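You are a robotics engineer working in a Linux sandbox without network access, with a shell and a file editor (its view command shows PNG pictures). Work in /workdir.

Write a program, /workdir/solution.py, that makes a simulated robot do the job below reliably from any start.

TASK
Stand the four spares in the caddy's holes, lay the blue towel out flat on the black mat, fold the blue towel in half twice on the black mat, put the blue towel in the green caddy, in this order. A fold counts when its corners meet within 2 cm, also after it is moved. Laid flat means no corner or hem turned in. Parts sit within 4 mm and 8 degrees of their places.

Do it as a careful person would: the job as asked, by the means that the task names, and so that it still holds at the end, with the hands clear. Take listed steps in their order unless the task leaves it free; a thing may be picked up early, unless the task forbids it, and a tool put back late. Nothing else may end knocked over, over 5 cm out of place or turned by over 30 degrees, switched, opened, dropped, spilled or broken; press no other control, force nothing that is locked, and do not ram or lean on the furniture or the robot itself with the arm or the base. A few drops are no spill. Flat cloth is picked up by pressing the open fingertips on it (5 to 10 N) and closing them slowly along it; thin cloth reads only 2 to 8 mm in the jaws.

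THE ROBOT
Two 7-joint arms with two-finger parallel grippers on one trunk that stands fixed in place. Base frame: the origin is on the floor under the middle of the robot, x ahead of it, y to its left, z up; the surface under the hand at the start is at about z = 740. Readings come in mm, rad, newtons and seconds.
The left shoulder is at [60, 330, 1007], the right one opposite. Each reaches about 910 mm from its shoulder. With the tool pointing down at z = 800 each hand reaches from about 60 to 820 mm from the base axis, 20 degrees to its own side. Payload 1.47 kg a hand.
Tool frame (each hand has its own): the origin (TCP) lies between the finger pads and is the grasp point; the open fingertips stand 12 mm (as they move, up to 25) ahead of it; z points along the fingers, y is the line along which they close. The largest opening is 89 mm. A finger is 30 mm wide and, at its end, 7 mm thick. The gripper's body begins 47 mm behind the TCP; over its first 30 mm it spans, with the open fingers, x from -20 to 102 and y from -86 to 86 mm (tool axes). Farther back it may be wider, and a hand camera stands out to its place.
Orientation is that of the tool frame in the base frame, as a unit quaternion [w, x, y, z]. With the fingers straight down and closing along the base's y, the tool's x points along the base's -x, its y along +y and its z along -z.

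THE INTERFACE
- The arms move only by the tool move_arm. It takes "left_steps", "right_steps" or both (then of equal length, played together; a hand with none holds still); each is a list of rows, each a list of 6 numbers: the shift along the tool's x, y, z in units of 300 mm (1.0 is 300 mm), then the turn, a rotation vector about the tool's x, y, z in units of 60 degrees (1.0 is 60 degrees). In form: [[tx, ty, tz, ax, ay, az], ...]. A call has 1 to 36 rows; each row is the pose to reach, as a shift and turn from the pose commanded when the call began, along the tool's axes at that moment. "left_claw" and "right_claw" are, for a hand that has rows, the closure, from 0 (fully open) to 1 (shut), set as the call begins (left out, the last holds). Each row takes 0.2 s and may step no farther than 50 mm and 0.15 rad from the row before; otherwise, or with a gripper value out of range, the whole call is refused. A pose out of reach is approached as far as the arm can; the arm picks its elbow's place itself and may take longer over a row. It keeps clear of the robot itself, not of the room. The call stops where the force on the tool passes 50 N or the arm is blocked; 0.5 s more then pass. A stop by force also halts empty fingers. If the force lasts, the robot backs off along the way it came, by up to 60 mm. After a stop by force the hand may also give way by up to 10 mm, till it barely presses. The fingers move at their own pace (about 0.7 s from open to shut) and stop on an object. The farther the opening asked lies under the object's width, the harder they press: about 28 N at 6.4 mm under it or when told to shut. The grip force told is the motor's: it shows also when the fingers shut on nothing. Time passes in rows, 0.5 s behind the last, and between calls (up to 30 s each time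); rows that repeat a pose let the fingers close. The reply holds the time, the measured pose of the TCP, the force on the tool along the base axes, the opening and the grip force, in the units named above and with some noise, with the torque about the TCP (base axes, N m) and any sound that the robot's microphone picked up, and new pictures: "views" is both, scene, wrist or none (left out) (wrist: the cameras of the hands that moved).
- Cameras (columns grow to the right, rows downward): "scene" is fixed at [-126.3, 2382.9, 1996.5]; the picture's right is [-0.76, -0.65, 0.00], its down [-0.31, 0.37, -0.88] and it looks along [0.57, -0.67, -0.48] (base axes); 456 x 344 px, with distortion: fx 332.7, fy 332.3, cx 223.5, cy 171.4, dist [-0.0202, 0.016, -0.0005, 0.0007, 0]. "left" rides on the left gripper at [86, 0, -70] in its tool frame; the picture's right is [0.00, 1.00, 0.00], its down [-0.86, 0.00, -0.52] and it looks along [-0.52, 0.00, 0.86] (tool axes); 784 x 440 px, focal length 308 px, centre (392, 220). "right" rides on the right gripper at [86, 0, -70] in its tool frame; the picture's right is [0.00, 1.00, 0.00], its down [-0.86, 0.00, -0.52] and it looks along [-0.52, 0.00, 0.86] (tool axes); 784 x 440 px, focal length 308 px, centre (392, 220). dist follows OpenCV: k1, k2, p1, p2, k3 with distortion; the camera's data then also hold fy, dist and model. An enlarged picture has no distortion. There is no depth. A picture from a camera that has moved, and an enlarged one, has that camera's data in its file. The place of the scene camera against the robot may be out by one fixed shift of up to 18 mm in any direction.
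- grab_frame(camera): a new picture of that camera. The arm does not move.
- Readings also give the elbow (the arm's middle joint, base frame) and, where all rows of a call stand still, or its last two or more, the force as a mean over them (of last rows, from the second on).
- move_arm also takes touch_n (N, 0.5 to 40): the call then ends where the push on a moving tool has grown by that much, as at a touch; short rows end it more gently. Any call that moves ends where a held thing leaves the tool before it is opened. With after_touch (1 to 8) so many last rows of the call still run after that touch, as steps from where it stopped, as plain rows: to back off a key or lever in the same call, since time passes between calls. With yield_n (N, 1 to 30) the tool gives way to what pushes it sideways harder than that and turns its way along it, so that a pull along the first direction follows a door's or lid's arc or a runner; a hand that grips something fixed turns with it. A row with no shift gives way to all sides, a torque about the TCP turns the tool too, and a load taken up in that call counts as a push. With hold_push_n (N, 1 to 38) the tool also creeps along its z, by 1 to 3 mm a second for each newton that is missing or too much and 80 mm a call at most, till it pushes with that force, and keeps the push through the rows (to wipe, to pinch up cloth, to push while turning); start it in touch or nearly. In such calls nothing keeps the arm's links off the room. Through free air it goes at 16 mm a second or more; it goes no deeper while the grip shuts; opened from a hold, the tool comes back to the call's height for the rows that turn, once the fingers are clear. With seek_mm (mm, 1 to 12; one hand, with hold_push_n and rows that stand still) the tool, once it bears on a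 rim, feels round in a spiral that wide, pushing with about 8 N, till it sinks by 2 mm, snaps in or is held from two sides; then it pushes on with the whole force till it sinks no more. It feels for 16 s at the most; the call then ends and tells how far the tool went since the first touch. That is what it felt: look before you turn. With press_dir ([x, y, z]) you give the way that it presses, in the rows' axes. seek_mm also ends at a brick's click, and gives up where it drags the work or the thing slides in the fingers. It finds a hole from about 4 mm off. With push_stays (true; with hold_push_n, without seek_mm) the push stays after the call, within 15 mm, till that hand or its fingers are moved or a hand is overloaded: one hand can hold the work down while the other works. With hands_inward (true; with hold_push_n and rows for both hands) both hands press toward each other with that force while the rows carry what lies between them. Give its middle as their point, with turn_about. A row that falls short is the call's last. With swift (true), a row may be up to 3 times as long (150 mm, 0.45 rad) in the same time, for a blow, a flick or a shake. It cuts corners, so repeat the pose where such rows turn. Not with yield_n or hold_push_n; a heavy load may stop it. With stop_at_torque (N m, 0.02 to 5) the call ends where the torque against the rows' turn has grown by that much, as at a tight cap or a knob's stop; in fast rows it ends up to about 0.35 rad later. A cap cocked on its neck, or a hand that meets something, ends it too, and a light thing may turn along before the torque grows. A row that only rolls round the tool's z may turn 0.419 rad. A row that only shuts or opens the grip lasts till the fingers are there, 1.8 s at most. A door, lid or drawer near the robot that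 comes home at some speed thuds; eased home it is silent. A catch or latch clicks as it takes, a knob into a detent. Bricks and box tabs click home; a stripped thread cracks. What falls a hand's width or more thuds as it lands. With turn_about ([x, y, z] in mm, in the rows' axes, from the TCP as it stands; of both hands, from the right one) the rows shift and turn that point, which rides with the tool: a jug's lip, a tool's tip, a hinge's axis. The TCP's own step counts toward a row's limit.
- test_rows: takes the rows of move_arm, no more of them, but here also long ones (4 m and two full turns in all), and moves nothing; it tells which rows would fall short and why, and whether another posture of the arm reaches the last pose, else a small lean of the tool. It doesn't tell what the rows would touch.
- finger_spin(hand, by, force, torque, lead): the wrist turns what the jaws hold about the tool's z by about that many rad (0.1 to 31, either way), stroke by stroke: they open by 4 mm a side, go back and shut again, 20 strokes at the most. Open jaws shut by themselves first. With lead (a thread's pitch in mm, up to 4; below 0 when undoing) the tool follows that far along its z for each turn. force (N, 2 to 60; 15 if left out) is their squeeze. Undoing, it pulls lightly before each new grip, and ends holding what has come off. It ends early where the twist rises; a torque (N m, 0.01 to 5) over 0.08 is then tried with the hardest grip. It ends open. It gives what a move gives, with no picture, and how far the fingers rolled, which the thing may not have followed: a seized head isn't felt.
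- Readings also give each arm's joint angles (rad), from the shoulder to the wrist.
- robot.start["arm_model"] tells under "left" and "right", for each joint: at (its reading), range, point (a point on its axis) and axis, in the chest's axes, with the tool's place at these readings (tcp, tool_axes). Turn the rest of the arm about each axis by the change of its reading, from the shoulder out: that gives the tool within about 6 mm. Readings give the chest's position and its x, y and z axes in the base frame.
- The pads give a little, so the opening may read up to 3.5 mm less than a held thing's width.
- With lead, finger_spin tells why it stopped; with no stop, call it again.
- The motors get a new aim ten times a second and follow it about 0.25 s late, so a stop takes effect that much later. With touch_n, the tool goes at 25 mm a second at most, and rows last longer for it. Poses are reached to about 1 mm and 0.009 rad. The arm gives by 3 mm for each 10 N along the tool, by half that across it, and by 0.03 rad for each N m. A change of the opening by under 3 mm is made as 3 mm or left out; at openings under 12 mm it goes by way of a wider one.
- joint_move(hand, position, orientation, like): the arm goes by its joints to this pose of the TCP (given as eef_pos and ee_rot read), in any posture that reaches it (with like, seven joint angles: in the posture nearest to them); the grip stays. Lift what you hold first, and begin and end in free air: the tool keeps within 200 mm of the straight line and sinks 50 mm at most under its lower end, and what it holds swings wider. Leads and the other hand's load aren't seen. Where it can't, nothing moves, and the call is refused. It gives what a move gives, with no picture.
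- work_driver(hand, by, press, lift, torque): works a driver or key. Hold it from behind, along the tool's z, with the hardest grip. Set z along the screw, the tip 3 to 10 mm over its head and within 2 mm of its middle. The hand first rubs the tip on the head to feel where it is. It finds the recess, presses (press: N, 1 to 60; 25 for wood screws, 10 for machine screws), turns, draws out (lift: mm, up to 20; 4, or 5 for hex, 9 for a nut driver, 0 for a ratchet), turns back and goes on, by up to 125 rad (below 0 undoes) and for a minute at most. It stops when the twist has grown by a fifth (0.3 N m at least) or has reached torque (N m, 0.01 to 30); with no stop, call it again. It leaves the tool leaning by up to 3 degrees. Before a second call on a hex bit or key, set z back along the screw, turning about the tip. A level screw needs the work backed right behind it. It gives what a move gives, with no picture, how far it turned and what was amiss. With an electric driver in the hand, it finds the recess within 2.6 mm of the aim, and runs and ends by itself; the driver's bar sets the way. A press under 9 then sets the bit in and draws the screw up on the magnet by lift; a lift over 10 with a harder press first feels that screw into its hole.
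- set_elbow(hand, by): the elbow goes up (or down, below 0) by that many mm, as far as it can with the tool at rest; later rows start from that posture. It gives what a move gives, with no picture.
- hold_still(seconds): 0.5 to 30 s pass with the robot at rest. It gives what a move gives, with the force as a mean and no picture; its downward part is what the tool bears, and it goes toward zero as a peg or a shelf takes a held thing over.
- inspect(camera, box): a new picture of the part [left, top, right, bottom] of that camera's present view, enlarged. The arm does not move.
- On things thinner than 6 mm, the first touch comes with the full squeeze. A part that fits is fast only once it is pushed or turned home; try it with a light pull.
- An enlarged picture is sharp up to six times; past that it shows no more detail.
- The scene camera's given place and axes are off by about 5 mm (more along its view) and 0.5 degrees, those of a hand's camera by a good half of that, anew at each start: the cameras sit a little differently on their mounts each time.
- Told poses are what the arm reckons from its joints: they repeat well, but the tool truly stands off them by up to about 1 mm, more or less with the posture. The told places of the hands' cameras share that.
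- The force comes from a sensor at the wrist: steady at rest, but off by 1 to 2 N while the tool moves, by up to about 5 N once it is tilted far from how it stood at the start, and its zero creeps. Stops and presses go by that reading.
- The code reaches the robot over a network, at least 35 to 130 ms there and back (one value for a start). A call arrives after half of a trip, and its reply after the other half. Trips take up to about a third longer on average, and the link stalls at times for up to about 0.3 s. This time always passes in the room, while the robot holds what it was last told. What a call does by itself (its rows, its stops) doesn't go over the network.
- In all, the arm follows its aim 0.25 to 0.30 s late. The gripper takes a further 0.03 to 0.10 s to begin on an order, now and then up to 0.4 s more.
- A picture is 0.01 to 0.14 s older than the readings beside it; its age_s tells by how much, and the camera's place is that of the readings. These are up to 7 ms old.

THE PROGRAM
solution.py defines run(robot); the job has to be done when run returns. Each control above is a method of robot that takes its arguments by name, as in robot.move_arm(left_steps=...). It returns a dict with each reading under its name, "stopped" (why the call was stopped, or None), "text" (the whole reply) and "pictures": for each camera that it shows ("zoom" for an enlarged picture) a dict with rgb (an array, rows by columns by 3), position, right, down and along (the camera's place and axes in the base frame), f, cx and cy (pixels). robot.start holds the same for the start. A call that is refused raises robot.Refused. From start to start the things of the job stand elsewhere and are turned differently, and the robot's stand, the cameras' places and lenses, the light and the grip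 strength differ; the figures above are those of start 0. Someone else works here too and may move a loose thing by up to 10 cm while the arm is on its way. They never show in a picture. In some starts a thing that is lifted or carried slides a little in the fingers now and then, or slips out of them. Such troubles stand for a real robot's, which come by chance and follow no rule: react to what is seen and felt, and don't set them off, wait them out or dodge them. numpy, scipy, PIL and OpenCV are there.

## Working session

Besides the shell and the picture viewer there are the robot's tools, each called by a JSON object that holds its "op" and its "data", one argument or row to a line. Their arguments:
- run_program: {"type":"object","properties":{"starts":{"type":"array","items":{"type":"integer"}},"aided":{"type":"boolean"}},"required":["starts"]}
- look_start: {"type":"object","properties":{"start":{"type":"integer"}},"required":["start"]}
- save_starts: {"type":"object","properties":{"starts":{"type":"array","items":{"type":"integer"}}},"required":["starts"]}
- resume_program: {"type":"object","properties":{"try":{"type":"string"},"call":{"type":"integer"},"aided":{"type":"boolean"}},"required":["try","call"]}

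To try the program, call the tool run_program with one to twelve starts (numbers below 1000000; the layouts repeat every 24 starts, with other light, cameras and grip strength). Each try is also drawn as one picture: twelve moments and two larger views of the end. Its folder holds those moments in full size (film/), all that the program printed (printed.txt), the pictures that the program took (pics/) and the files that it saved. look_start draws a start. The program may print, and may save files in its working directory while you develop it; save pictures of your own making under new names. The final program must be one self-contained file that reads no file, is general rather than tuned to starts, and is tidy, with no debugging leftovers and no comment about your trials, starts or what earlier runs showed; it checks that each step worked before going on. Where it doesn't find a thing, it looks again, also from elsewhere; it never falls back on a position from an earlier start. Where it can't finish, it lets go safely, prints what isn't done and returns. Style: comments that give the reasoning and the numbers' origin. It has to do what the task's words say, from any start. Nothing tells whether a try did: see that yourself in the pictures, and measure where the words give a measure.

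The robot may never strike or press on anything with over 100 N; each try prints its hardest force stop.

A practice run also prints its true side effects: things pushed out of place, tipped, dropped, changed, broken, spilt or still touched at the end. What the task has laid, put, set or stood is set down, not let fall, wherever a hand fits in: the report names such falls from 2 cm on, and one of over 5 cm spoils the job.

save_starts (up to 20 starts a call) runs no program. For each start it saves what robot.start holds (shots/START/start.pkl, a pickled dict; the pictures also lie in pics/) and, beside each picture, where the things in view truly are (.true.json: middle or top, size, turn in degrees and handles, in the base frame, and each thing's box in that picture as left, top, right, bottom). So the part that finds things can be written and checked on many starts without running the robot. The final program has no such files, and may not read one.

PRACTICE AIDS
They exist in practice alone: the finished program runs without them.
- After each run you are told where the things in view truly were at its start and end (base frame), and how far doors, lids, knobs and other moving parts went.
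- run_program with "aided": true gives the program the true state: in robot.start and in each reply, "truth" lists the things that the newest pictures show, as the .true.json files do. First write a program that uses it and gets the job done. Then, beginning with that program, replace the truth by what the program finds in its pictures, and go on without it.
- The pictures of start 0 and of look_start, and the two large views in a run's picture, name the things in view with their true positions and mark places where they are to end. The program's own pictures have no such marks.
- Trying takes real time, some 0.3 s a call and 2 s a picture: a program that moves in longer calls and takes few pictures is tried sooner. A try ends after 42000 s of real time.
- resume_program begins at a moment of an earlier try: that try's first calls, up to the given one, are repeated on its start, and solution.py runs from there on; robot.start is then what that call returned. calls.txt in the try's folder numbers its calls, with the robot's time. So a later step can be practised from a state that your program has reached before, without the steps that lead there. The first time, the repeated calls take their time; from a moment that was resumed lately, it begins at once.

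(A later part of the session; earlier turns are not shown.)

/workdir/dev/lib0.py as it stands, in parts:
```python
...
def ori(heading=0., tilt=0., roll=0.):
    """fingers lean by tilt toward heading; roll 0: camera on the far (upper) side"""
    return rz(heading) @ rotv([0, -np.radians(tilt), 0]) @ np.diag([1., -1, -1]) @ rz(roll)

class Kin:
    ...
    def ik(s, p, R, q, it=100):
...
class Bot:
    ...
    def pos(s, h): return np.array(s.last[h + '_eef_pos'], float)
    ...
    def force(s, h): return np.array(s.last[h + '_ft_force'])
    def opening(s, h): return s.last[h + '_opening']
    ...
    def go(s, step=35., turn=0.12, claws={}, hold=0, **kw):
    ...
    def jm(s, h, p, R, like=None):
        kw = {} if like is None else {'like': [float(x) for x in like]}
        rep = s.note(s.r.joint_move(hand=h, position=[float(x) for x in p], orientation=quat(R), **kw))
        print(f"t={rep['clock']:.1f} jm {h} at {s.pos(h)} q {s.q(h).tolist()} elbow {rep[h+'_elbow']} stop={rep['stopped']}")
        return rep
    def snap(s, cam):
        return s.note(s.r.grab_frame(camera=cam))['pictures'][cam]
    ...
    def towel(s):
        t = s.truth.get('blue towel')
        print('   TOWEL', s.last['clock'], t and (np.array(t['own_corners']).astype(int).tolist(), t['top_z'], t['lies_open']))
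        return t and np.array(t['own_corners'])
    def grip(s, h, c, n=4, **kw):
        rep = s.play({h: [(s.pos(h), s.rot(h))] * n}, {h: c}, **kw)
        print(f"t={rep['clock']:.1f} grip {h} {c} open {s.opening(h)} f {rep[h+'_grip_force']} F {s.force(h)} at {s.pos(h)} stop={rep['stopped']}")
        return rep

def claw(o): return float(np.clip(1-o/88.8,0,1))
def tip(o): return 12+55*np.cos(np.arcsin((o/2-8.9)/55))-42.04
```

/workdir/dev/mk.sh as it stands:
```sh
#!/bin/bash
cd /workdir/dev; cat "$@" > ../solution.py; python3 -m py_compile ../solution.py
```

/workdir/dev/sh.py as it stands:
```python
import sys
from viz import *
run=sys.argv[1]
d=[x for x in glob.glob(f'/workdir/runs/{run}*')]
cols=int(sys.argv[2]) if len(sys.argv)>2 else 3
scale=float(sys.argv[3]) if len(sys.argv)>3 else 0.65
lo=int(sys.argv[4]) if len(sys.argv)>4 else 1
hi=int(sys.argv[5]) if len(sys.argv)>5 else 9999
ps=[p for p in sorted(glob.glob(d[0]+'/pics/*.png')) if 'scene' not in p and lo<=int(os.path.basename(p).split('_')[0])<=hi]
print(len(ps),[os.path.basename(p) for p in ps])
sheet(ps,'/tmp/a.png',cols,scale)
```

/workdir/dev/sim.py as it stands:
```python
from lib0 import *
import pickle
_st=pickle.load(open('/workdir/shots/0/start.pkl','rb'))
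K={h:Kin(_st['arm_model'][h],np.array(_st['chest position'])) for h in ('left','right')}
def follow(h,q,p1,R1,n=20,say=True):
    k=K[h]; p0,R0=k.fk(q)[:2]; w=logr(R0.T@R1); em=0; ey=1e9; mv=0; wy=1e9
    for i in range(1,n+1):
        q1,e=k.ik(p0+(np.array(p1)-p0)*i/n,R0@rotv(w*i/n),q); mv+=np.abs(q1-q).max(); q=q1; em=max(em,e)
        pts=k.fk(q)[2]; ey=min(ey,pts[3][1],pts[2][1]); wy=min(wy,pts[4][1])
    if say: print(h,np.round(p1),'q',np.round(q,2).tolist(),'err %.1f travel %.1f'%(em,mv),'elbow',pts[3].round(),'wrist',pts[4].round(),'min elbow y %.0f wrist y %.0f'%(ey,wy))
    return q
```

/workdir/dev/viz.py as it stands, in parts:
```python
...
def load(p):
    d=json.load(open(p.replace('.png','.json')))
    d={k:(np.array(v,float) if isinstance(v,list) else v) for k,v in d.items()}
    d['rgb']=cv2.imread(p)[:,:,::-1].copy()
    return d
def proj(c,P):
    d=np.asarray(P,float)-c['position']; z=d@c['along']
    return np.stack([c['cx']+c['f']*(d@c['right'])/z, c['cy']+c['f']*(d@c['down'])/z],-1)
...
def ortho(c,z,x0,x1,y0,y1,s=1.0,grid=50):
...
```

View /tmp/a.png

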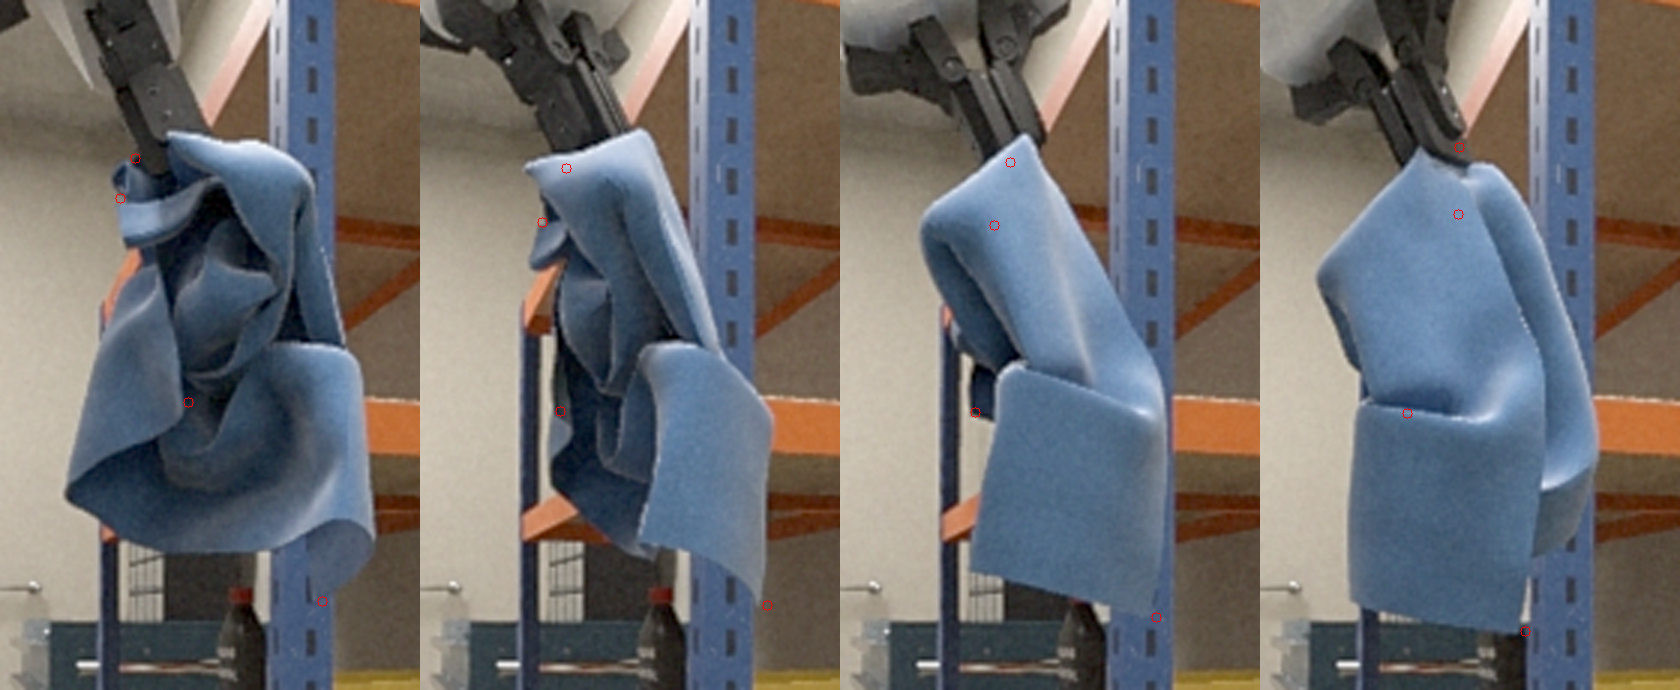

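```bash
cd /workdir/dev; cat > k5.py <<'E'
from sim import *
q=np.array([-0.222, -0.052, 0.159, 2.22, 1.22, 1.136, 1.105])
R=ori(60,70,180); g=np.array([672,75,1005.])-12*R[:,2]
for p,R in [(g-70*R[:,2],R),(g,R),((640,-30,1050),ori(50,60,180)),((620,-80,1230),ori(20,25,90)),((620,-80,1230),ori(20,25,45)),((620,-80,1230),ori(20,25,0)),((620,-80,1230),ori(20,25,-90))]:
    q=follow('right',q,p,R)
for p,R in [((520,220,1000),ori(-70,60,180)),((480,150,1020),ori(-60,60,180))]:
    q,e=K['left'].ik(np.array(p,float),R,[0,0,0,2.2,1.5,1.2,0.3]); follow('left',q,p,R)
E
python3 k5.py
cat > e6.py <<'E'
def run(robot):
    b=Bot(robot); t0=time.time()
    R=ori(60,70,180); g=np.array([670,75,1005.])-12*R[:,2]
    b.go(right=(g-70*R[:,2],R),claws={'right':claw(60)},views='wrist'); b.towel()
    b.go(right=(g,R),step=20,views='wrist')
    b.grip('right',1,n=2,views='wrist'); b.towel()
    b.go(left=((600,110,1150),None),right=((640,-30,1050),ori(50,60,180)),step=30); b.snap('right');b.towel()
    b.grip('left',0,n=2); b.snap('left'); b.towel()
    b.go(left=((520,250,1150),None),right=((620,-80,1230),ori(20,25,90)),step=30)
    b.jm('left',(520,220,1020),ori(-70,60,180),[0,0,0,2.2,1.5,1.2,0.8]); b.snap('left'); b.towel()
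    print('real',time.time()-t0,b.opening('right'))
    for roll in (45,0,-45):
        b.go(right=((620,-80,1230),ori(20,25,roll)),hold=2); b.snap('left'); b.towel()
    b.snap('right')
    print('real',time.time()-t0)
E
./mk.sh lib0.py e6.py
```

```text
right [ 633.    8. 1033.] q [0.06, 0.25, 0.4, 1.92, 1.77, 0.53, 1.01] err 0.0 travel 0.6 elbow [ 178. -302. 1279.] wrist [ 469. -148. 1156.] min elbow y -332 wrist y -342
right [ 666.   65. 1009.] q [0.16, 0.47, 0.42, 1.69, 1.77, 0.4, 0.98] err 0.0 travel 0.2 elbow [ 230. -281. 1247.] wrist [ 503.  -91. 1133.] min elbow y -325 wrist y -146
right [ 640  -30 1050] q [0.13, 0.16, 0.35, 1.95, 1.44, 0.31, 1.45] err 0.1 travel 0.5 elbow [ 153. -300. 1288.] wrist [ 448. -142. 1181.] min elbow y -324 wrist y -142
right [ 620  -80 1230] q [0.25, 0.24, 0.24, 1.14, -0.11, 1.33, 1.69] err 0.0 travel 1.6 elbow [ 172. -289. 1280.] wrist [ 461. -148. 1422.] min elbow y -326 wrist y -175
right [ 620  -80 1230] q [0.19, 0.24, 0.31, 1.14, -0.13, 1.33, 0.92] err 0.0 travel 0.8 elbow [ 174. -292. 1280.] wrist [ 461. -148. 1422.] min elbow y -317 wrist y -148
right [ 620  -80 1230] q [0.14, 0.25, 0.38, 1.14, -0.16, 1.34, 0.14] err 0.0 travel 0.8 elbow [ 175. -294. 1279.] wrist [ 462. -149. 1422.] min elbow y -320 wrist y -149
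right [ 620  -80 1230] q [0.02, 0.26, 0.54, 1.14, -0.21, 1.34, -1.4] err 0.0 travel 1.5 elbow [ 179. -300. 1278.] wrist [ 463. -151. 1422.] min elbow y -328 wrist y -151
left [ 520  220 1000] q [-0.08, -0.12, -0.06, 2.35, 1.23, 1.11, 1.05] err 0.0 travel 0.0 elbow [  76.  335. 1304.] wrist [ 392.  381. 1156.] min elbow y 327 wrist y 381
left [ 480  150 1020] q [0.04, -0.4, 0.11, 2.57, 1.45, 0.79, 1.21] err 0.1 travel 0.0 elbow [  -5.  327. 1297.] wrist [ 318.  288. 1167.] min elbow y 327 wrist y 288
```

{"op": "resume_program", "data": {
  "try": "runs/008_start0",
  "call": 60,
  "aided": true
}}

```text
start 0: the program ran to its end; ended at 155 s after 17 calls; force stops 0; side effects: shop towel is still touched; picture: runs/009_start0/film.png
truly, at the start (base frame, mm): grease pot middle [671.0, -43.0, 770.0], turned -97.0 degrees; oil phial middle [623.0, -106.0, 785.0], turned -69.0 degrees; plug carton middle [727.0, -104.0, 780.0], turned -80.0 degrees; tube spanner middle [583.0, -192.0, 778.0], turned -89.0 degrees; blue towel middle [727.0, 218.0, 759.0], its own corners [[699.0, 221.0, 741.0], [672.0, 152.0, 765.0], [665.0, 182.0, 772.0], [830.0, 277.0, 741.0]], 23% lying open; black mat top [690.0, -85.0, 743.0], turned -90.0 degrees; green caddy top [648.0, -405.0, 744.0], turned -90.0 degrees; green caddy middle [675.0, -405.0, 757.0], turned -90.0 degrees
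truly, at the end (base frame, mm): grease pot middle [793.0, -340.0, 771.0], turned -102.0 degrees; oil phial middle [793.0, -391.0, 786.0], turned -77.0 degrees; plug carton middle [794.0, -434.0, 781.0], turned -90.0 degrees; tube spanner middle [794.0, -473.0, 779.0], turned -108.0 degrees; blue towel middle [614.0, -110.0, 1099.0], its own corners [[662.0, -103.0, 1011.0], [593.0, -133.0, 914.0], [572.0, -128.0, 1021.0], [635.0, -66.0, 1211.0]], 13% lying open; black mat top [690.0, -85.0, 743.0], turned -90.0 degrees
   TOWEL 134.3 ([[586, 93, 1065], [584, 126, 1157], [595, 125, 1183], [672, 77, 986]], 1191.0, 0.12)
t=138.1 grip right 1 open 2.3 f 28.2 F [ 0.2 -0.7 -0.1] at [ 664.    65.5 1009. ] stop=None
   TOWEL 138.1 ([[582, 88, 1066], [584, 126, 1157], [595, 126, 1183], [674, 82, 987]], 1191.0, 0.12)
   TOWEL 140.2 ([[553, 97, 1024], [582, 126, 1108], [594, 126, 1133], [649, -18, 1024]], 1141.0, 0.17)
t=141.9 grip left 0 open 88.4 f 0.1 F [ 0.1 -0.4 -0.2] at [ 599.5  110.2 1150.3] stop=None
   TOWEL 141.9 ([[682, -95, 898], [608, -18, 753], [643, 10, 872], [649, -18, 1024]], 1087.0, 0.14)
t=148.1 jm left at [ 520.5  220.8 1020.2] q [-0.215, -0.148, 0.054, 2.323, 1.218, 1.147, 1.094] elbow [69.1, 329.0, 1304.9] stop=None
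   TOWEL 148.1 ([[635, -61, 1013], [597, -78, 919], [570, -48, 1032], [636, -89, 1207]], 1274.0, 0.15)
real 87.28096532821655 2.3
   TOWEL 150.5 ([[630, -78, 1008], [585, -73, 910], [560, -47, 1022], [642, -82, 1211]], 1276.0, 0.15)
   TOWEL 152.9 ([[647, -104, 1009], [579, -103, 909], [552, -80, 1019], [641, -72, 1213]], 1275.0, 0.13)
   TOWEL 155.3 ([[661, -103, 1011], [592, -133, 914], [571, -128, 1021], [635, -66, 1211]], 1273.0, 0.13)
real 122.65920448303223
```

```bash
cd /workdir/dev; python3 sh.py 009 3 0.65
```

```text
11 ['083_right.png', '084_right.png', '085_right.png', '086_right.png', '089_right.png', '091_left.png', '095_left.png', '097_left.png', '099_left.png', '101_left.png', '102_right.png']
```

View /tmp/a.png

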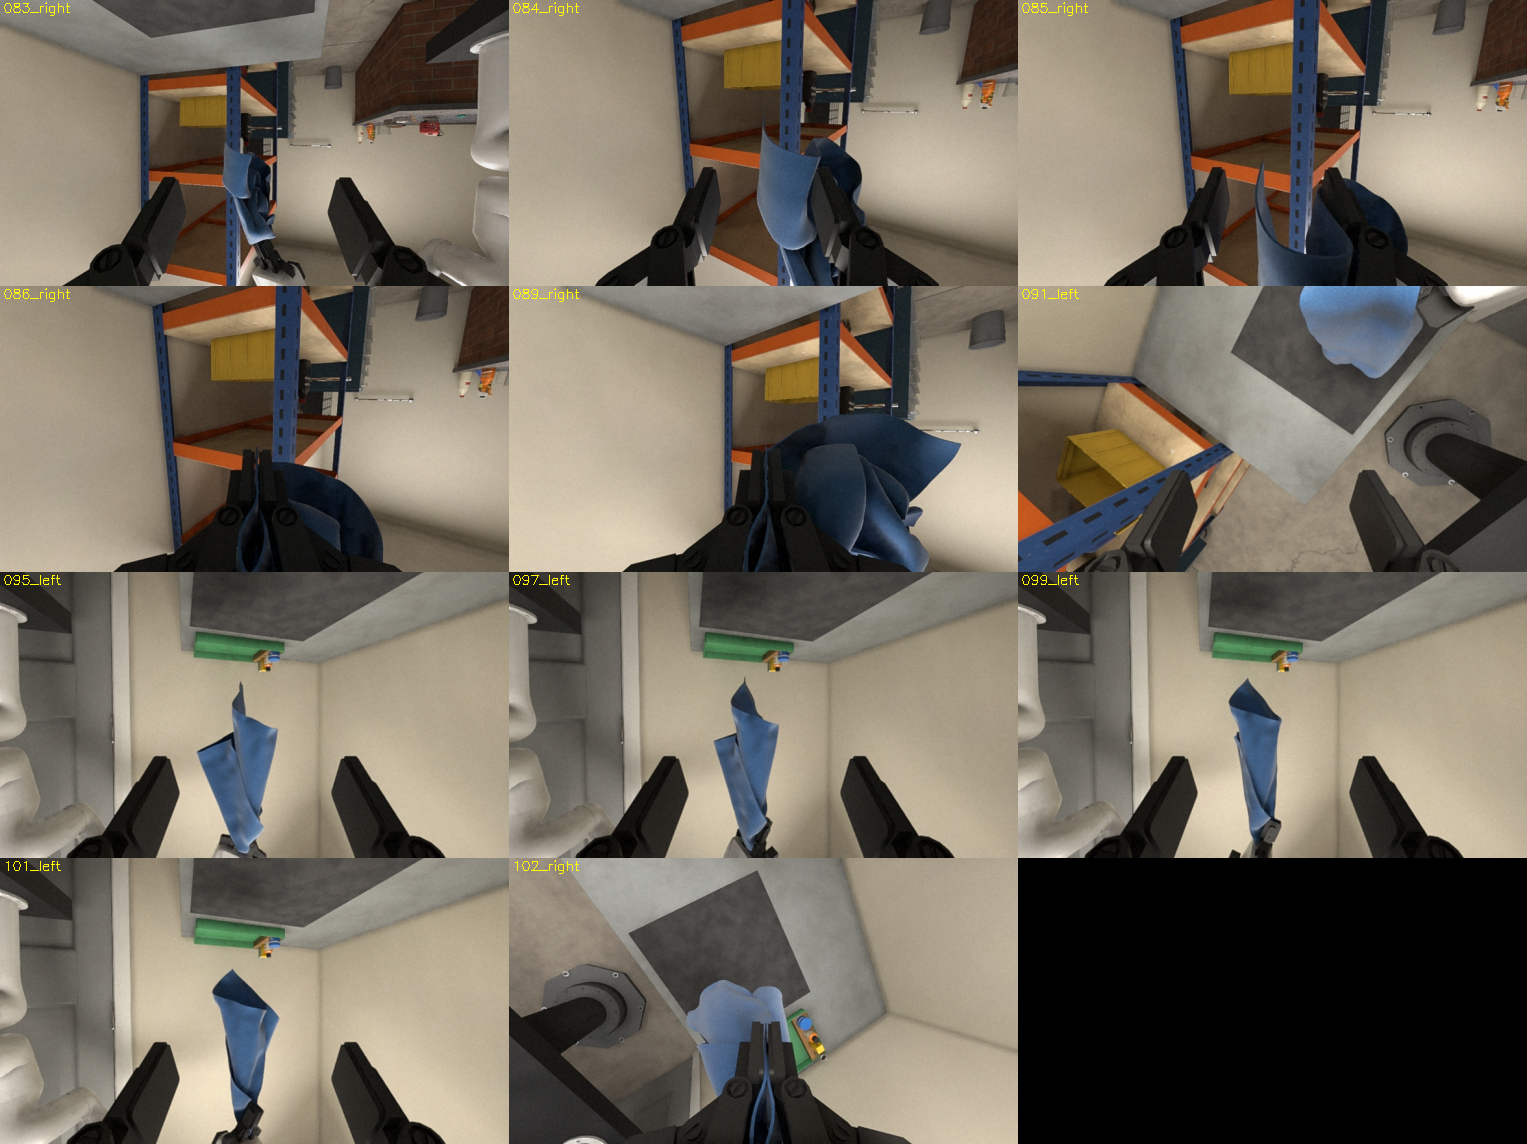

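```bash
cd /workdir/dev; cat > crop.py <<'E'
from viz import *
def crops(run,T,box,k=3,flip=True,out='/tmp/a.png'):
    ims=[]
    for n in T:
        c=load(glob.glob(f'/workdir/runs/{run}*/pics/{n}.png')[0]); im=c['rgb'][:,:,::-1][box[1]:box[3],box[0]:box[2]].astype(np.float32)
        im=cv2.resize((255*(im/255)**0.7).astype(np.uint8),None,fx=k,fy=k,interpolation=cv2.INTER_CUBIC)
        if T[n] is not None:
            for u in proj(c,T[n]): cv2.circle(im,tuple(((u-box[:2])*k).astype(int)),5,(0,0,255),1)
        ims.append(im[::-1,::-1] if flip else im)
    cv2.imwrite(out,np.hstack(ims))
E
python3 - <<'E'
from crop import *
crops('009',{'095_left':[[635, -61, 1013], [597, -78, 919], [570, -48, 1032], [636, -89, 1207]],'097_left':[[630, -78, 1008], [585, -73, 910], [560, -47, 1022], [642, -82, 1211]],'099_left':[[647, -104, 1009], [579, -103, 909], [552, -80, 1019], [641, -72, 1213]],'101_left':[[661, -103, 1011], [592, -133, 914], [571, -128, 1021], [635, -66, 1211]]},[295,155,445,440])
E
```

```text
(no output)
```

View /tmp/a.png

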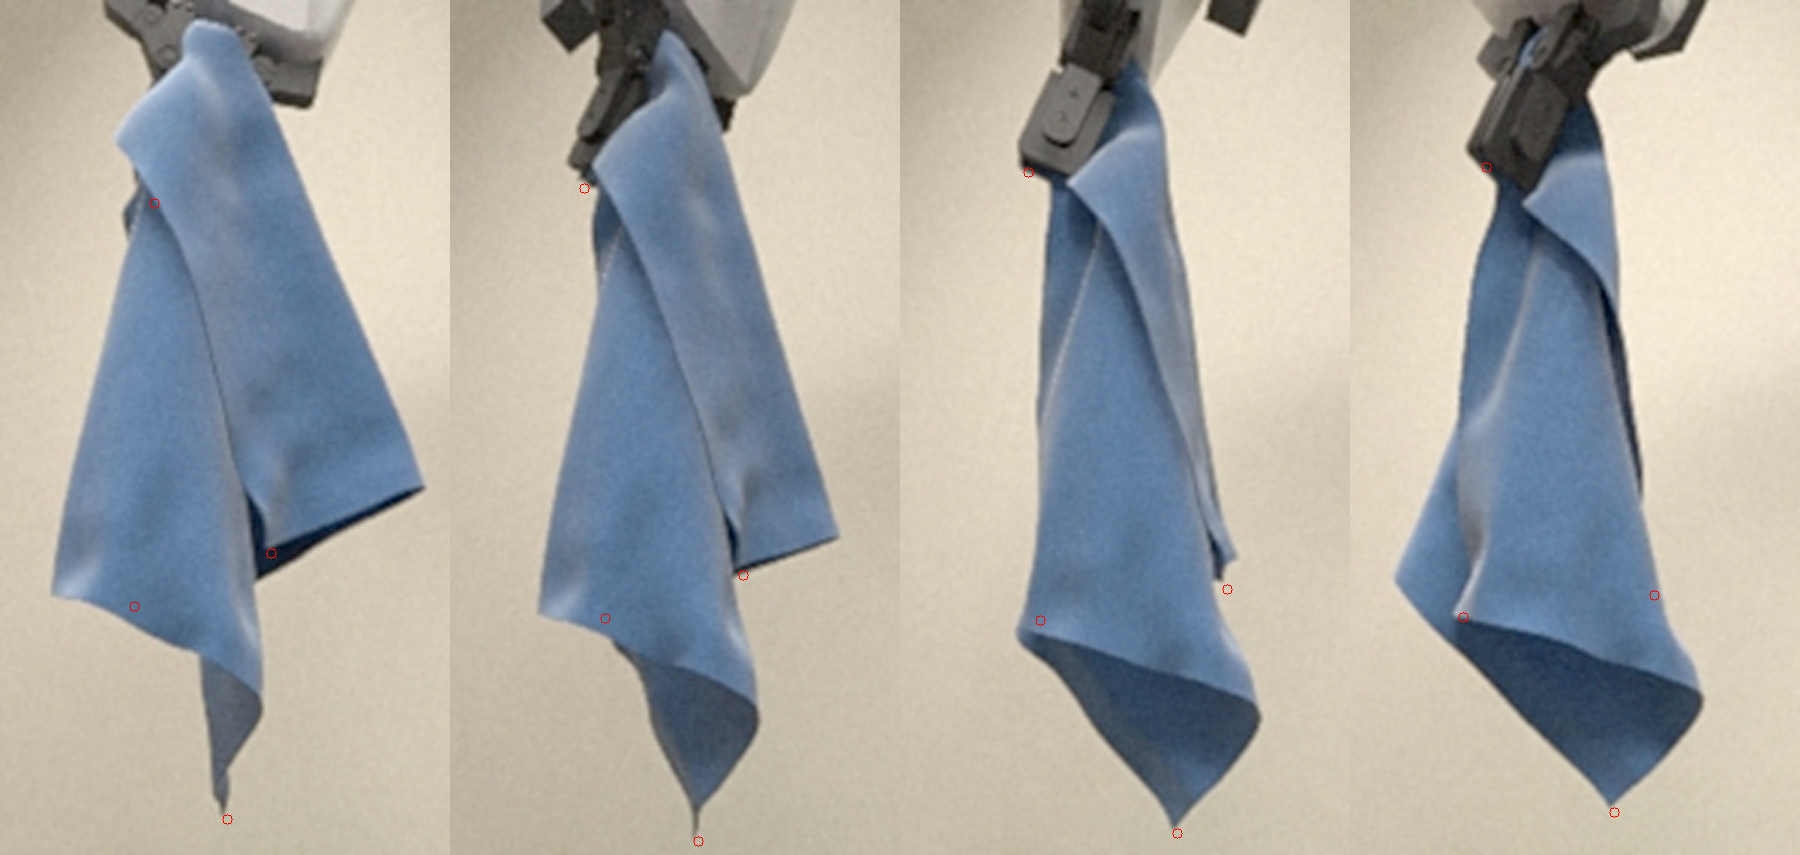

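```bash
cd /workdir/dev; tail -1 ../runs/009_start0/calls.txt; cat > e7.py <<'E'
def run(robot):
    b=Bot(robot); t0=time.time()
    b.jm('left',(520,260,1050),ori(0,31),[0.2,-0.2,0,2.2,-0.3,0.5,0.4])
    R=ori(20,10,-60)
    b.go(right=[((640,60,1120),ori(20,20,-60)),((640,50,1040),R),((640,-240,780),R)],step=25); b.towel()
    b.grip('right',0.3,n=2)
    b.go(right=[((630,-260,860),R),((560,-300,1000),ori(0,31))],left=[(None,None),((610,-30,1030),ori(0,31))],views='wrist'); b.towel()
    print('real',time.time()-t0)
E
./mk.sh lib0.py e7.py
```

```text
77 155.4 s grab_frame
```

{"op": "resume_program", "data": {
  "try": "runs/009_start0",
  "call": 77,
  "aided": true
}}

```text
start 0: the program ran to its end; ended at 169 s after 4 calls; force stops 0; side effects: none; picture: runs/010_start0/film.png
truly, at the start (base frame, mm): grease pot middle [671.0, -43.0, 770.0], turned -97.0 degrees; oil phial middle [623.0, -106.0, 785.0], turned -69.0 degrees; plug carton middle [727.0, -104.0, 780.0], turned -80.0 degrees; tube spanner middle [583.0, -192.0, 778.0], turned -89.0 degrees; blue towel middle [727.0, 218.0, 759.0], its own corners [[699.0, 221.0, 741.0], [672.0, 152.0, 765.0], [665.0, 182.0, 772.0], [830.0, 277.0, 741.0]], 23% lying open; black mat top [690.0, -85.0, 743.0], turned -90.0 degrees; green caddy top [648.0, -405.0, 744.0], turned -90.0 degrees; green caddy middle [675.0, -405.0, 757.0], turned -90.0 degrees
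truly, at the end (base frame, mm): grease pot middle [793.0, -340.0, 771.0], turned -102.0 degrees; oil phial middle [793.0, -391.0, 786.0], turned -77.0 degrees; plug carton middle [794.0, -434.0, 781.0], turned -90.0 degrees; tube spanner middle [794.0, -473.0, 779.0], turned -108.0 degrees; blue towel middle [637.0, -177.0, 755.0], its own corners [[642.0, -83.0, 745.0], [621.0, -42.0, 744.0], [606.0, -138.0, 744.0], [656.0, -231.0, 756.0]], 38% lying open; black mat top [690.0, -85.0, 743.0], turned -90.0 degrees; green caddy top [647.0, -406.0, 744.0], turned -90.0 degrees; green caddy middle [674.0, -405.0, 757.0], turned -90.0 degrees
t=157.8 jm left at [ 519.9  260.2 1049.8] q [0.206, -0.41, -0.024, 2.412, -0.188, 0.616, 0.305] elbow [-7.1, 345.2, 1297.0] stop=None
   TOWEL 164.1 ([[637, -81, 749], [621, -42, 744], [606, -140, 747], [647, -229, 756]], 826.0, 0.35)
t=165.5 grip right 0.3 open 62.4 f 0.0 F [ 0.2  0.  -0.1] at [ 639.8 -242.2  780.3] stop=None
   TOWEL 169.1 ([[642, -83, 745], [621, -42, 744], [606, -138, 744], [656, -231, 756]], 788.0, 0.38)
real 49.31576657295227
```

```bash
cd /workdir/dev; python3 sh.py 010 2 1
```

```text
3 ['104_right.png', '109_left.png', '109_right.png']
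```

View /tmp/a.png

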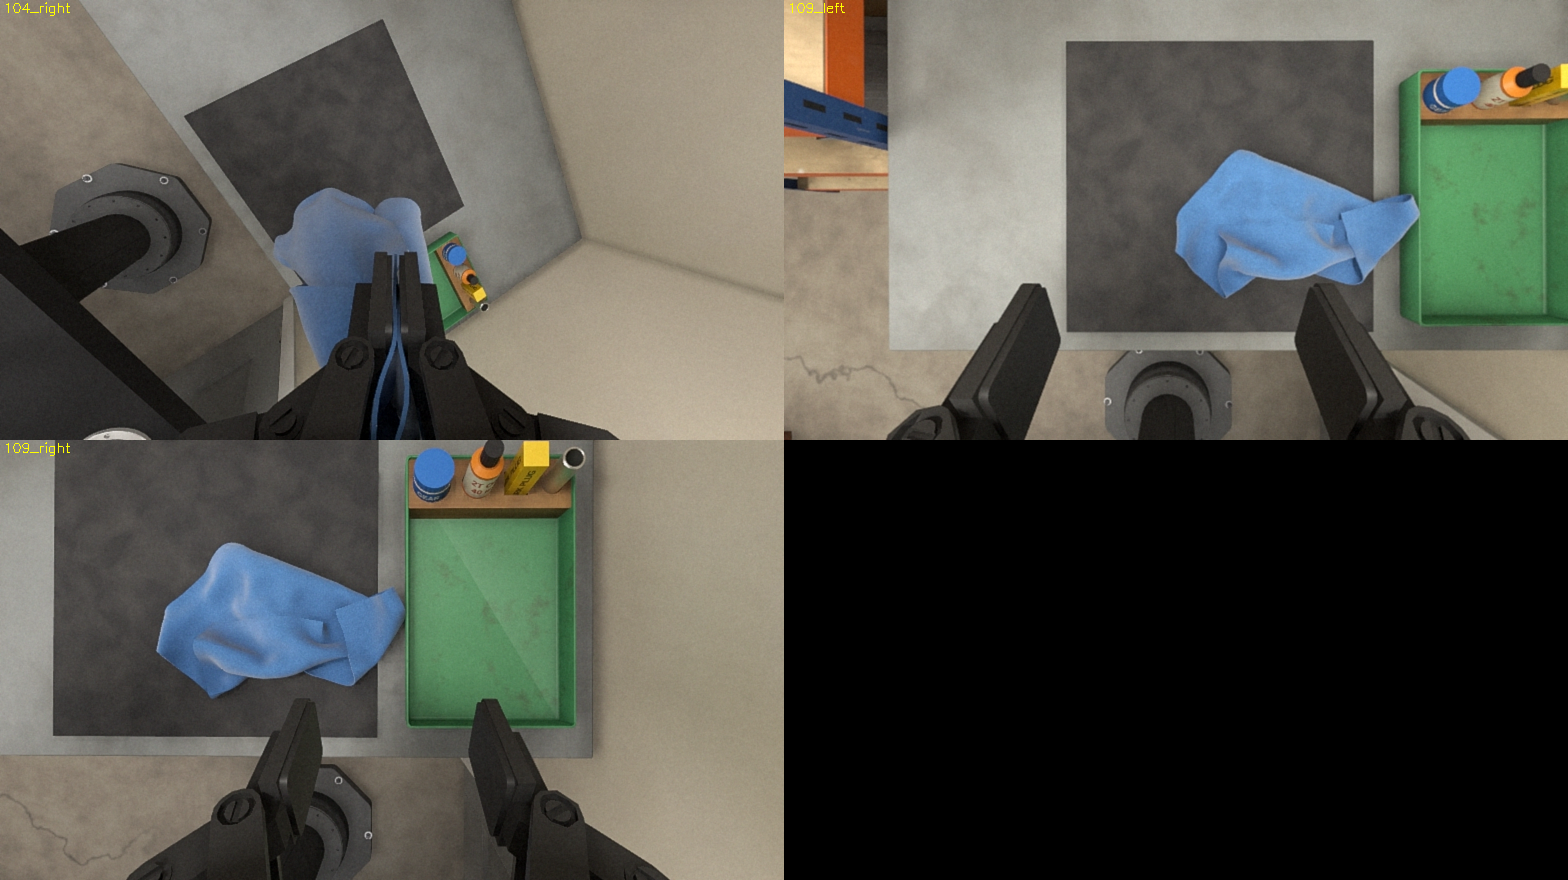

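```bash
cd /workdir/dev; python3 - <<'E'
from viz import *
a=ortho(load('../runs/010_start0/pics/109_left.png'),745,520,770,-330,20,2.5,25)
b=ortho(load('../runs/010_start0/pics/109_right.png'),745,520,770,-330,20,2.5,25)
cv2.imwrite('/tmp/a.png',np.hstack([a,b]))
E
```

```text
(no output)
```

View /tmp/a.png

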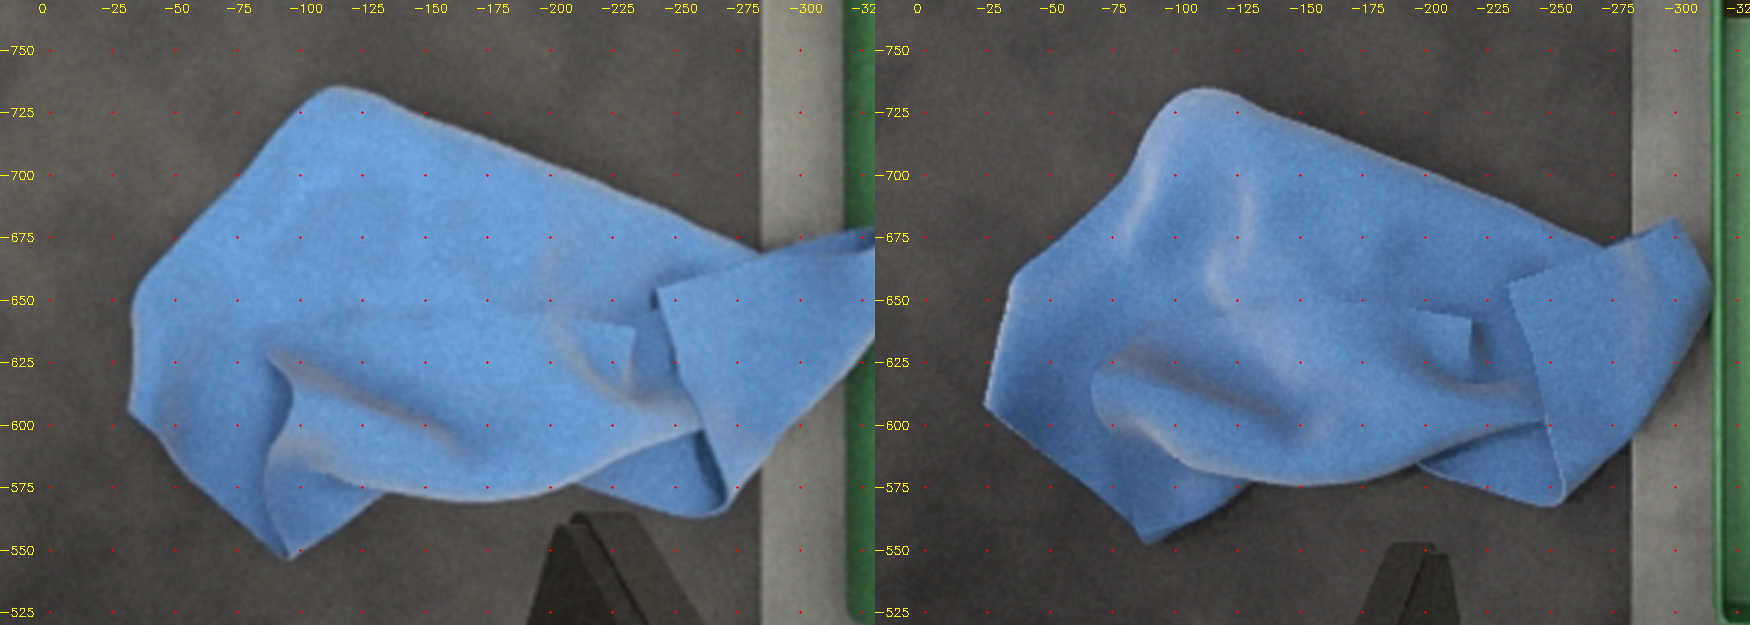

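```bash
cd /workdir/dev; cat >> lib0.py <<'E'
def pinch(b,h,xy,R,o=40,push=6,steps=1,zt=743,views='none'):
    low=tip(o)*-R[2,2]+15*abs(R[2,0])
    c=np.array([*xy,zt],float); p=c-tip(o)*R[:,2]; p[2]=zt+low
    b.go(**{h:[(p+[0,0,70],R),(p+[0,0,14],R)]},claws={h:claw(o)},views=views)
    b.go(**{h:(p-[0,0,8],R)},step=5,touch_n=3)
    print('  touch at',b.pos(h)[2]-low,b.force(h))
    for k in range(1,steps+1):
        b.grip(h,claw(o*(1-k/steps)),n=2,hold_push_n=push,views=views if k==steps else 'none')
    return p
E
cat > e8.py <<'E'
def run(robot):
    b=Bot(robot); t0=time.time()
    R=ori(-20,0)
    p=pinch(b,'left',(625,-55),R,views='wrist')
    b.go(left=[(p+[0,0,100],R),((620,100,1200),ori(-20,25))],step=35); b.towel()
    print(b.opening('left'),time.time()-t0)
    T=b.towel(); b.snap('left'); T=b.towel(); L=b.pos('left')[2]-T[:,2].min(); print('L',L)
    z=743+L
    R=ori(-20,15)
    b.go(left=((620,-150,z+30),R),right=((480,-380,1000),ori(-15,20)),step=35)
    b.go(left=[((620,-100,z),R),((620,40,z-70),R),((620,200,z-200),R),((620,290,785),R)],step=35)
    b.grip('left',0.3,n=2)
    b.go(left=[((600,300,860),R),((610,100,1030),ori(0,31))],views='wrist'); b.towel()
    print('real',time.time()-t0)
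E
./mk.sh lib0.py e8.py
```

```text
(no output)
```

{"op": "resume_program", "data": {
  "try": "runs/010_start0",
  "call": 81,
  "aided": true
}}

```text
start 0: the program ran to its end; ended at 192 s after 9 calls; force stops 0; side effects: none; picture: runs/011_start0/film.png
truly, at the start (base frame, mm): grease pot middle [671.0, -43.0, 770.0], turned -97.0 degrees; oil phial middle [623.0, -106.0, 785.0], turned -69.0 degrees; plug carton middle [727.0, -104.0, 780.0], turned -80.0 degrees; tube spanner middle [583.0, -192.0, 778.0], turned -89.0 degrees; blue towel middle [727.0, 218.0, 759.0], its own corners [[699.0, 221.0, 741.0], [672.0, 152.0, 765.0], [665.0, 182.0, 772.0], [830.0, 277.0, 741.0]], 23% lying open; black mat top [690.0, -85.0, 743.0], turned -90.0 degrees; green caddy top [648.0, -405.0, 744.0], turned -90.0 degrees; green caddy middle [675.0, -405.0, 757.0], turned -90.0 degrees
truly, at the end (base frame, mm): grease pot middle [793.0, -340.0, 771.0], turned -102.0 degrees; blue towel middle [652.0, -67.0, 762.0], its own corners [[609.0, -52.0, 750.0], [603.0, -37.0, 771.0], [649.0, -26.0, 747.0], [636.0, -115.0, 745.0]], 18% lying open; black mat top [690.0, -85.0, 743.0], turned -90.0 degrees; green caddy top [647.0, -406.0, 744.0], turned -90.0 degrees; green caddy middle [674.0, -405.0, 757.0], turned -90.0 degrees
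t=172.9 left at [625.5 -55.6 769.7] err [ 0.5 -0.6 10.9] 0.2deg open 40.0 F [ 0.2 -0.5  1.1] q [0.38, 1.02, 0.38, 1.11, -0.36, 1.06, 0.41] stop=stopped in row 5 (left hand): the force on the tool changed by as much as was asked; the c
  touch at 745.8717347596937 [ 0.2 -0.5  1.1]
t=178.7 grip left 1.0 open 3.6 f 4.3 F [ 1.7 -0.5  5.8] at [627.2 -56.1 769.7] stop=None
   TOWEL 182.1 ([[618, 118, 965], [630, 97, 1160], [647, 121, 897], [650, 27, 817]], 1187.0, 0.16)
2.0 42.87037491798401
   TOWEL 182.1 ([[618, 118, 965], [630, 97, 1160], [647, 121, 897], [650, 27, 817]], 1187.0, 0.16)
   TOWEL 182.1 ([[616, 115, 965], [630, 98, 1160], [647, 119, 898], [653, 25, 818]], 1188.0, 0.16)
L 377.20000000000005
t=184.2 left at [ 620.   -57.9 1167. ] err [ 0.  92.1 16.8] 3.8deg open 2.0 F [0.3 0.  0.1] q [0.56, 0.82, 0.39, 0.36, -0.42, 1.67, 0.33] stop=None
t=184.2 right at [ 500.3 -359.9 1000. ] err [20.3 20.1  0. ] 4.8deg open 62.8 F [ 0.6 -0.2 -0.3] q [-0.5, -0.42, 0.42, 2.46, 0.2, 0.68, -0.01] stop=None
t=185.1 left at [ 618.7  -64.5 1158.2] err [  -1.3 -354.5  373.2] 3.2deg open 2.0 F [ 0.3 -0.4 -0.6] q [0.56, 0.82, 0.39, 0.39, -0.41, 1.66, 0.34] stop=None
t=186.6 grip left 0.3 open 62.4 f 0.0 F [ 0.3 -0.3 -0.2] at [ 618.6  -64.5 1158. ] stop=None
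   TOWEL 192.0 ([[609, -52, 750], [603, -37, 771], [649, -26, 747], [636, -115, 745]], 800.0, 0.18)
real 61.61806392669678
```

```bash
cd /workdir/dev; python3 sh.py 011 2 0.9
```

```text
6 ['110_left.png', '110_right.png', '111_left.png', '114_left.png', '117_left.png', '121_left.png']
```

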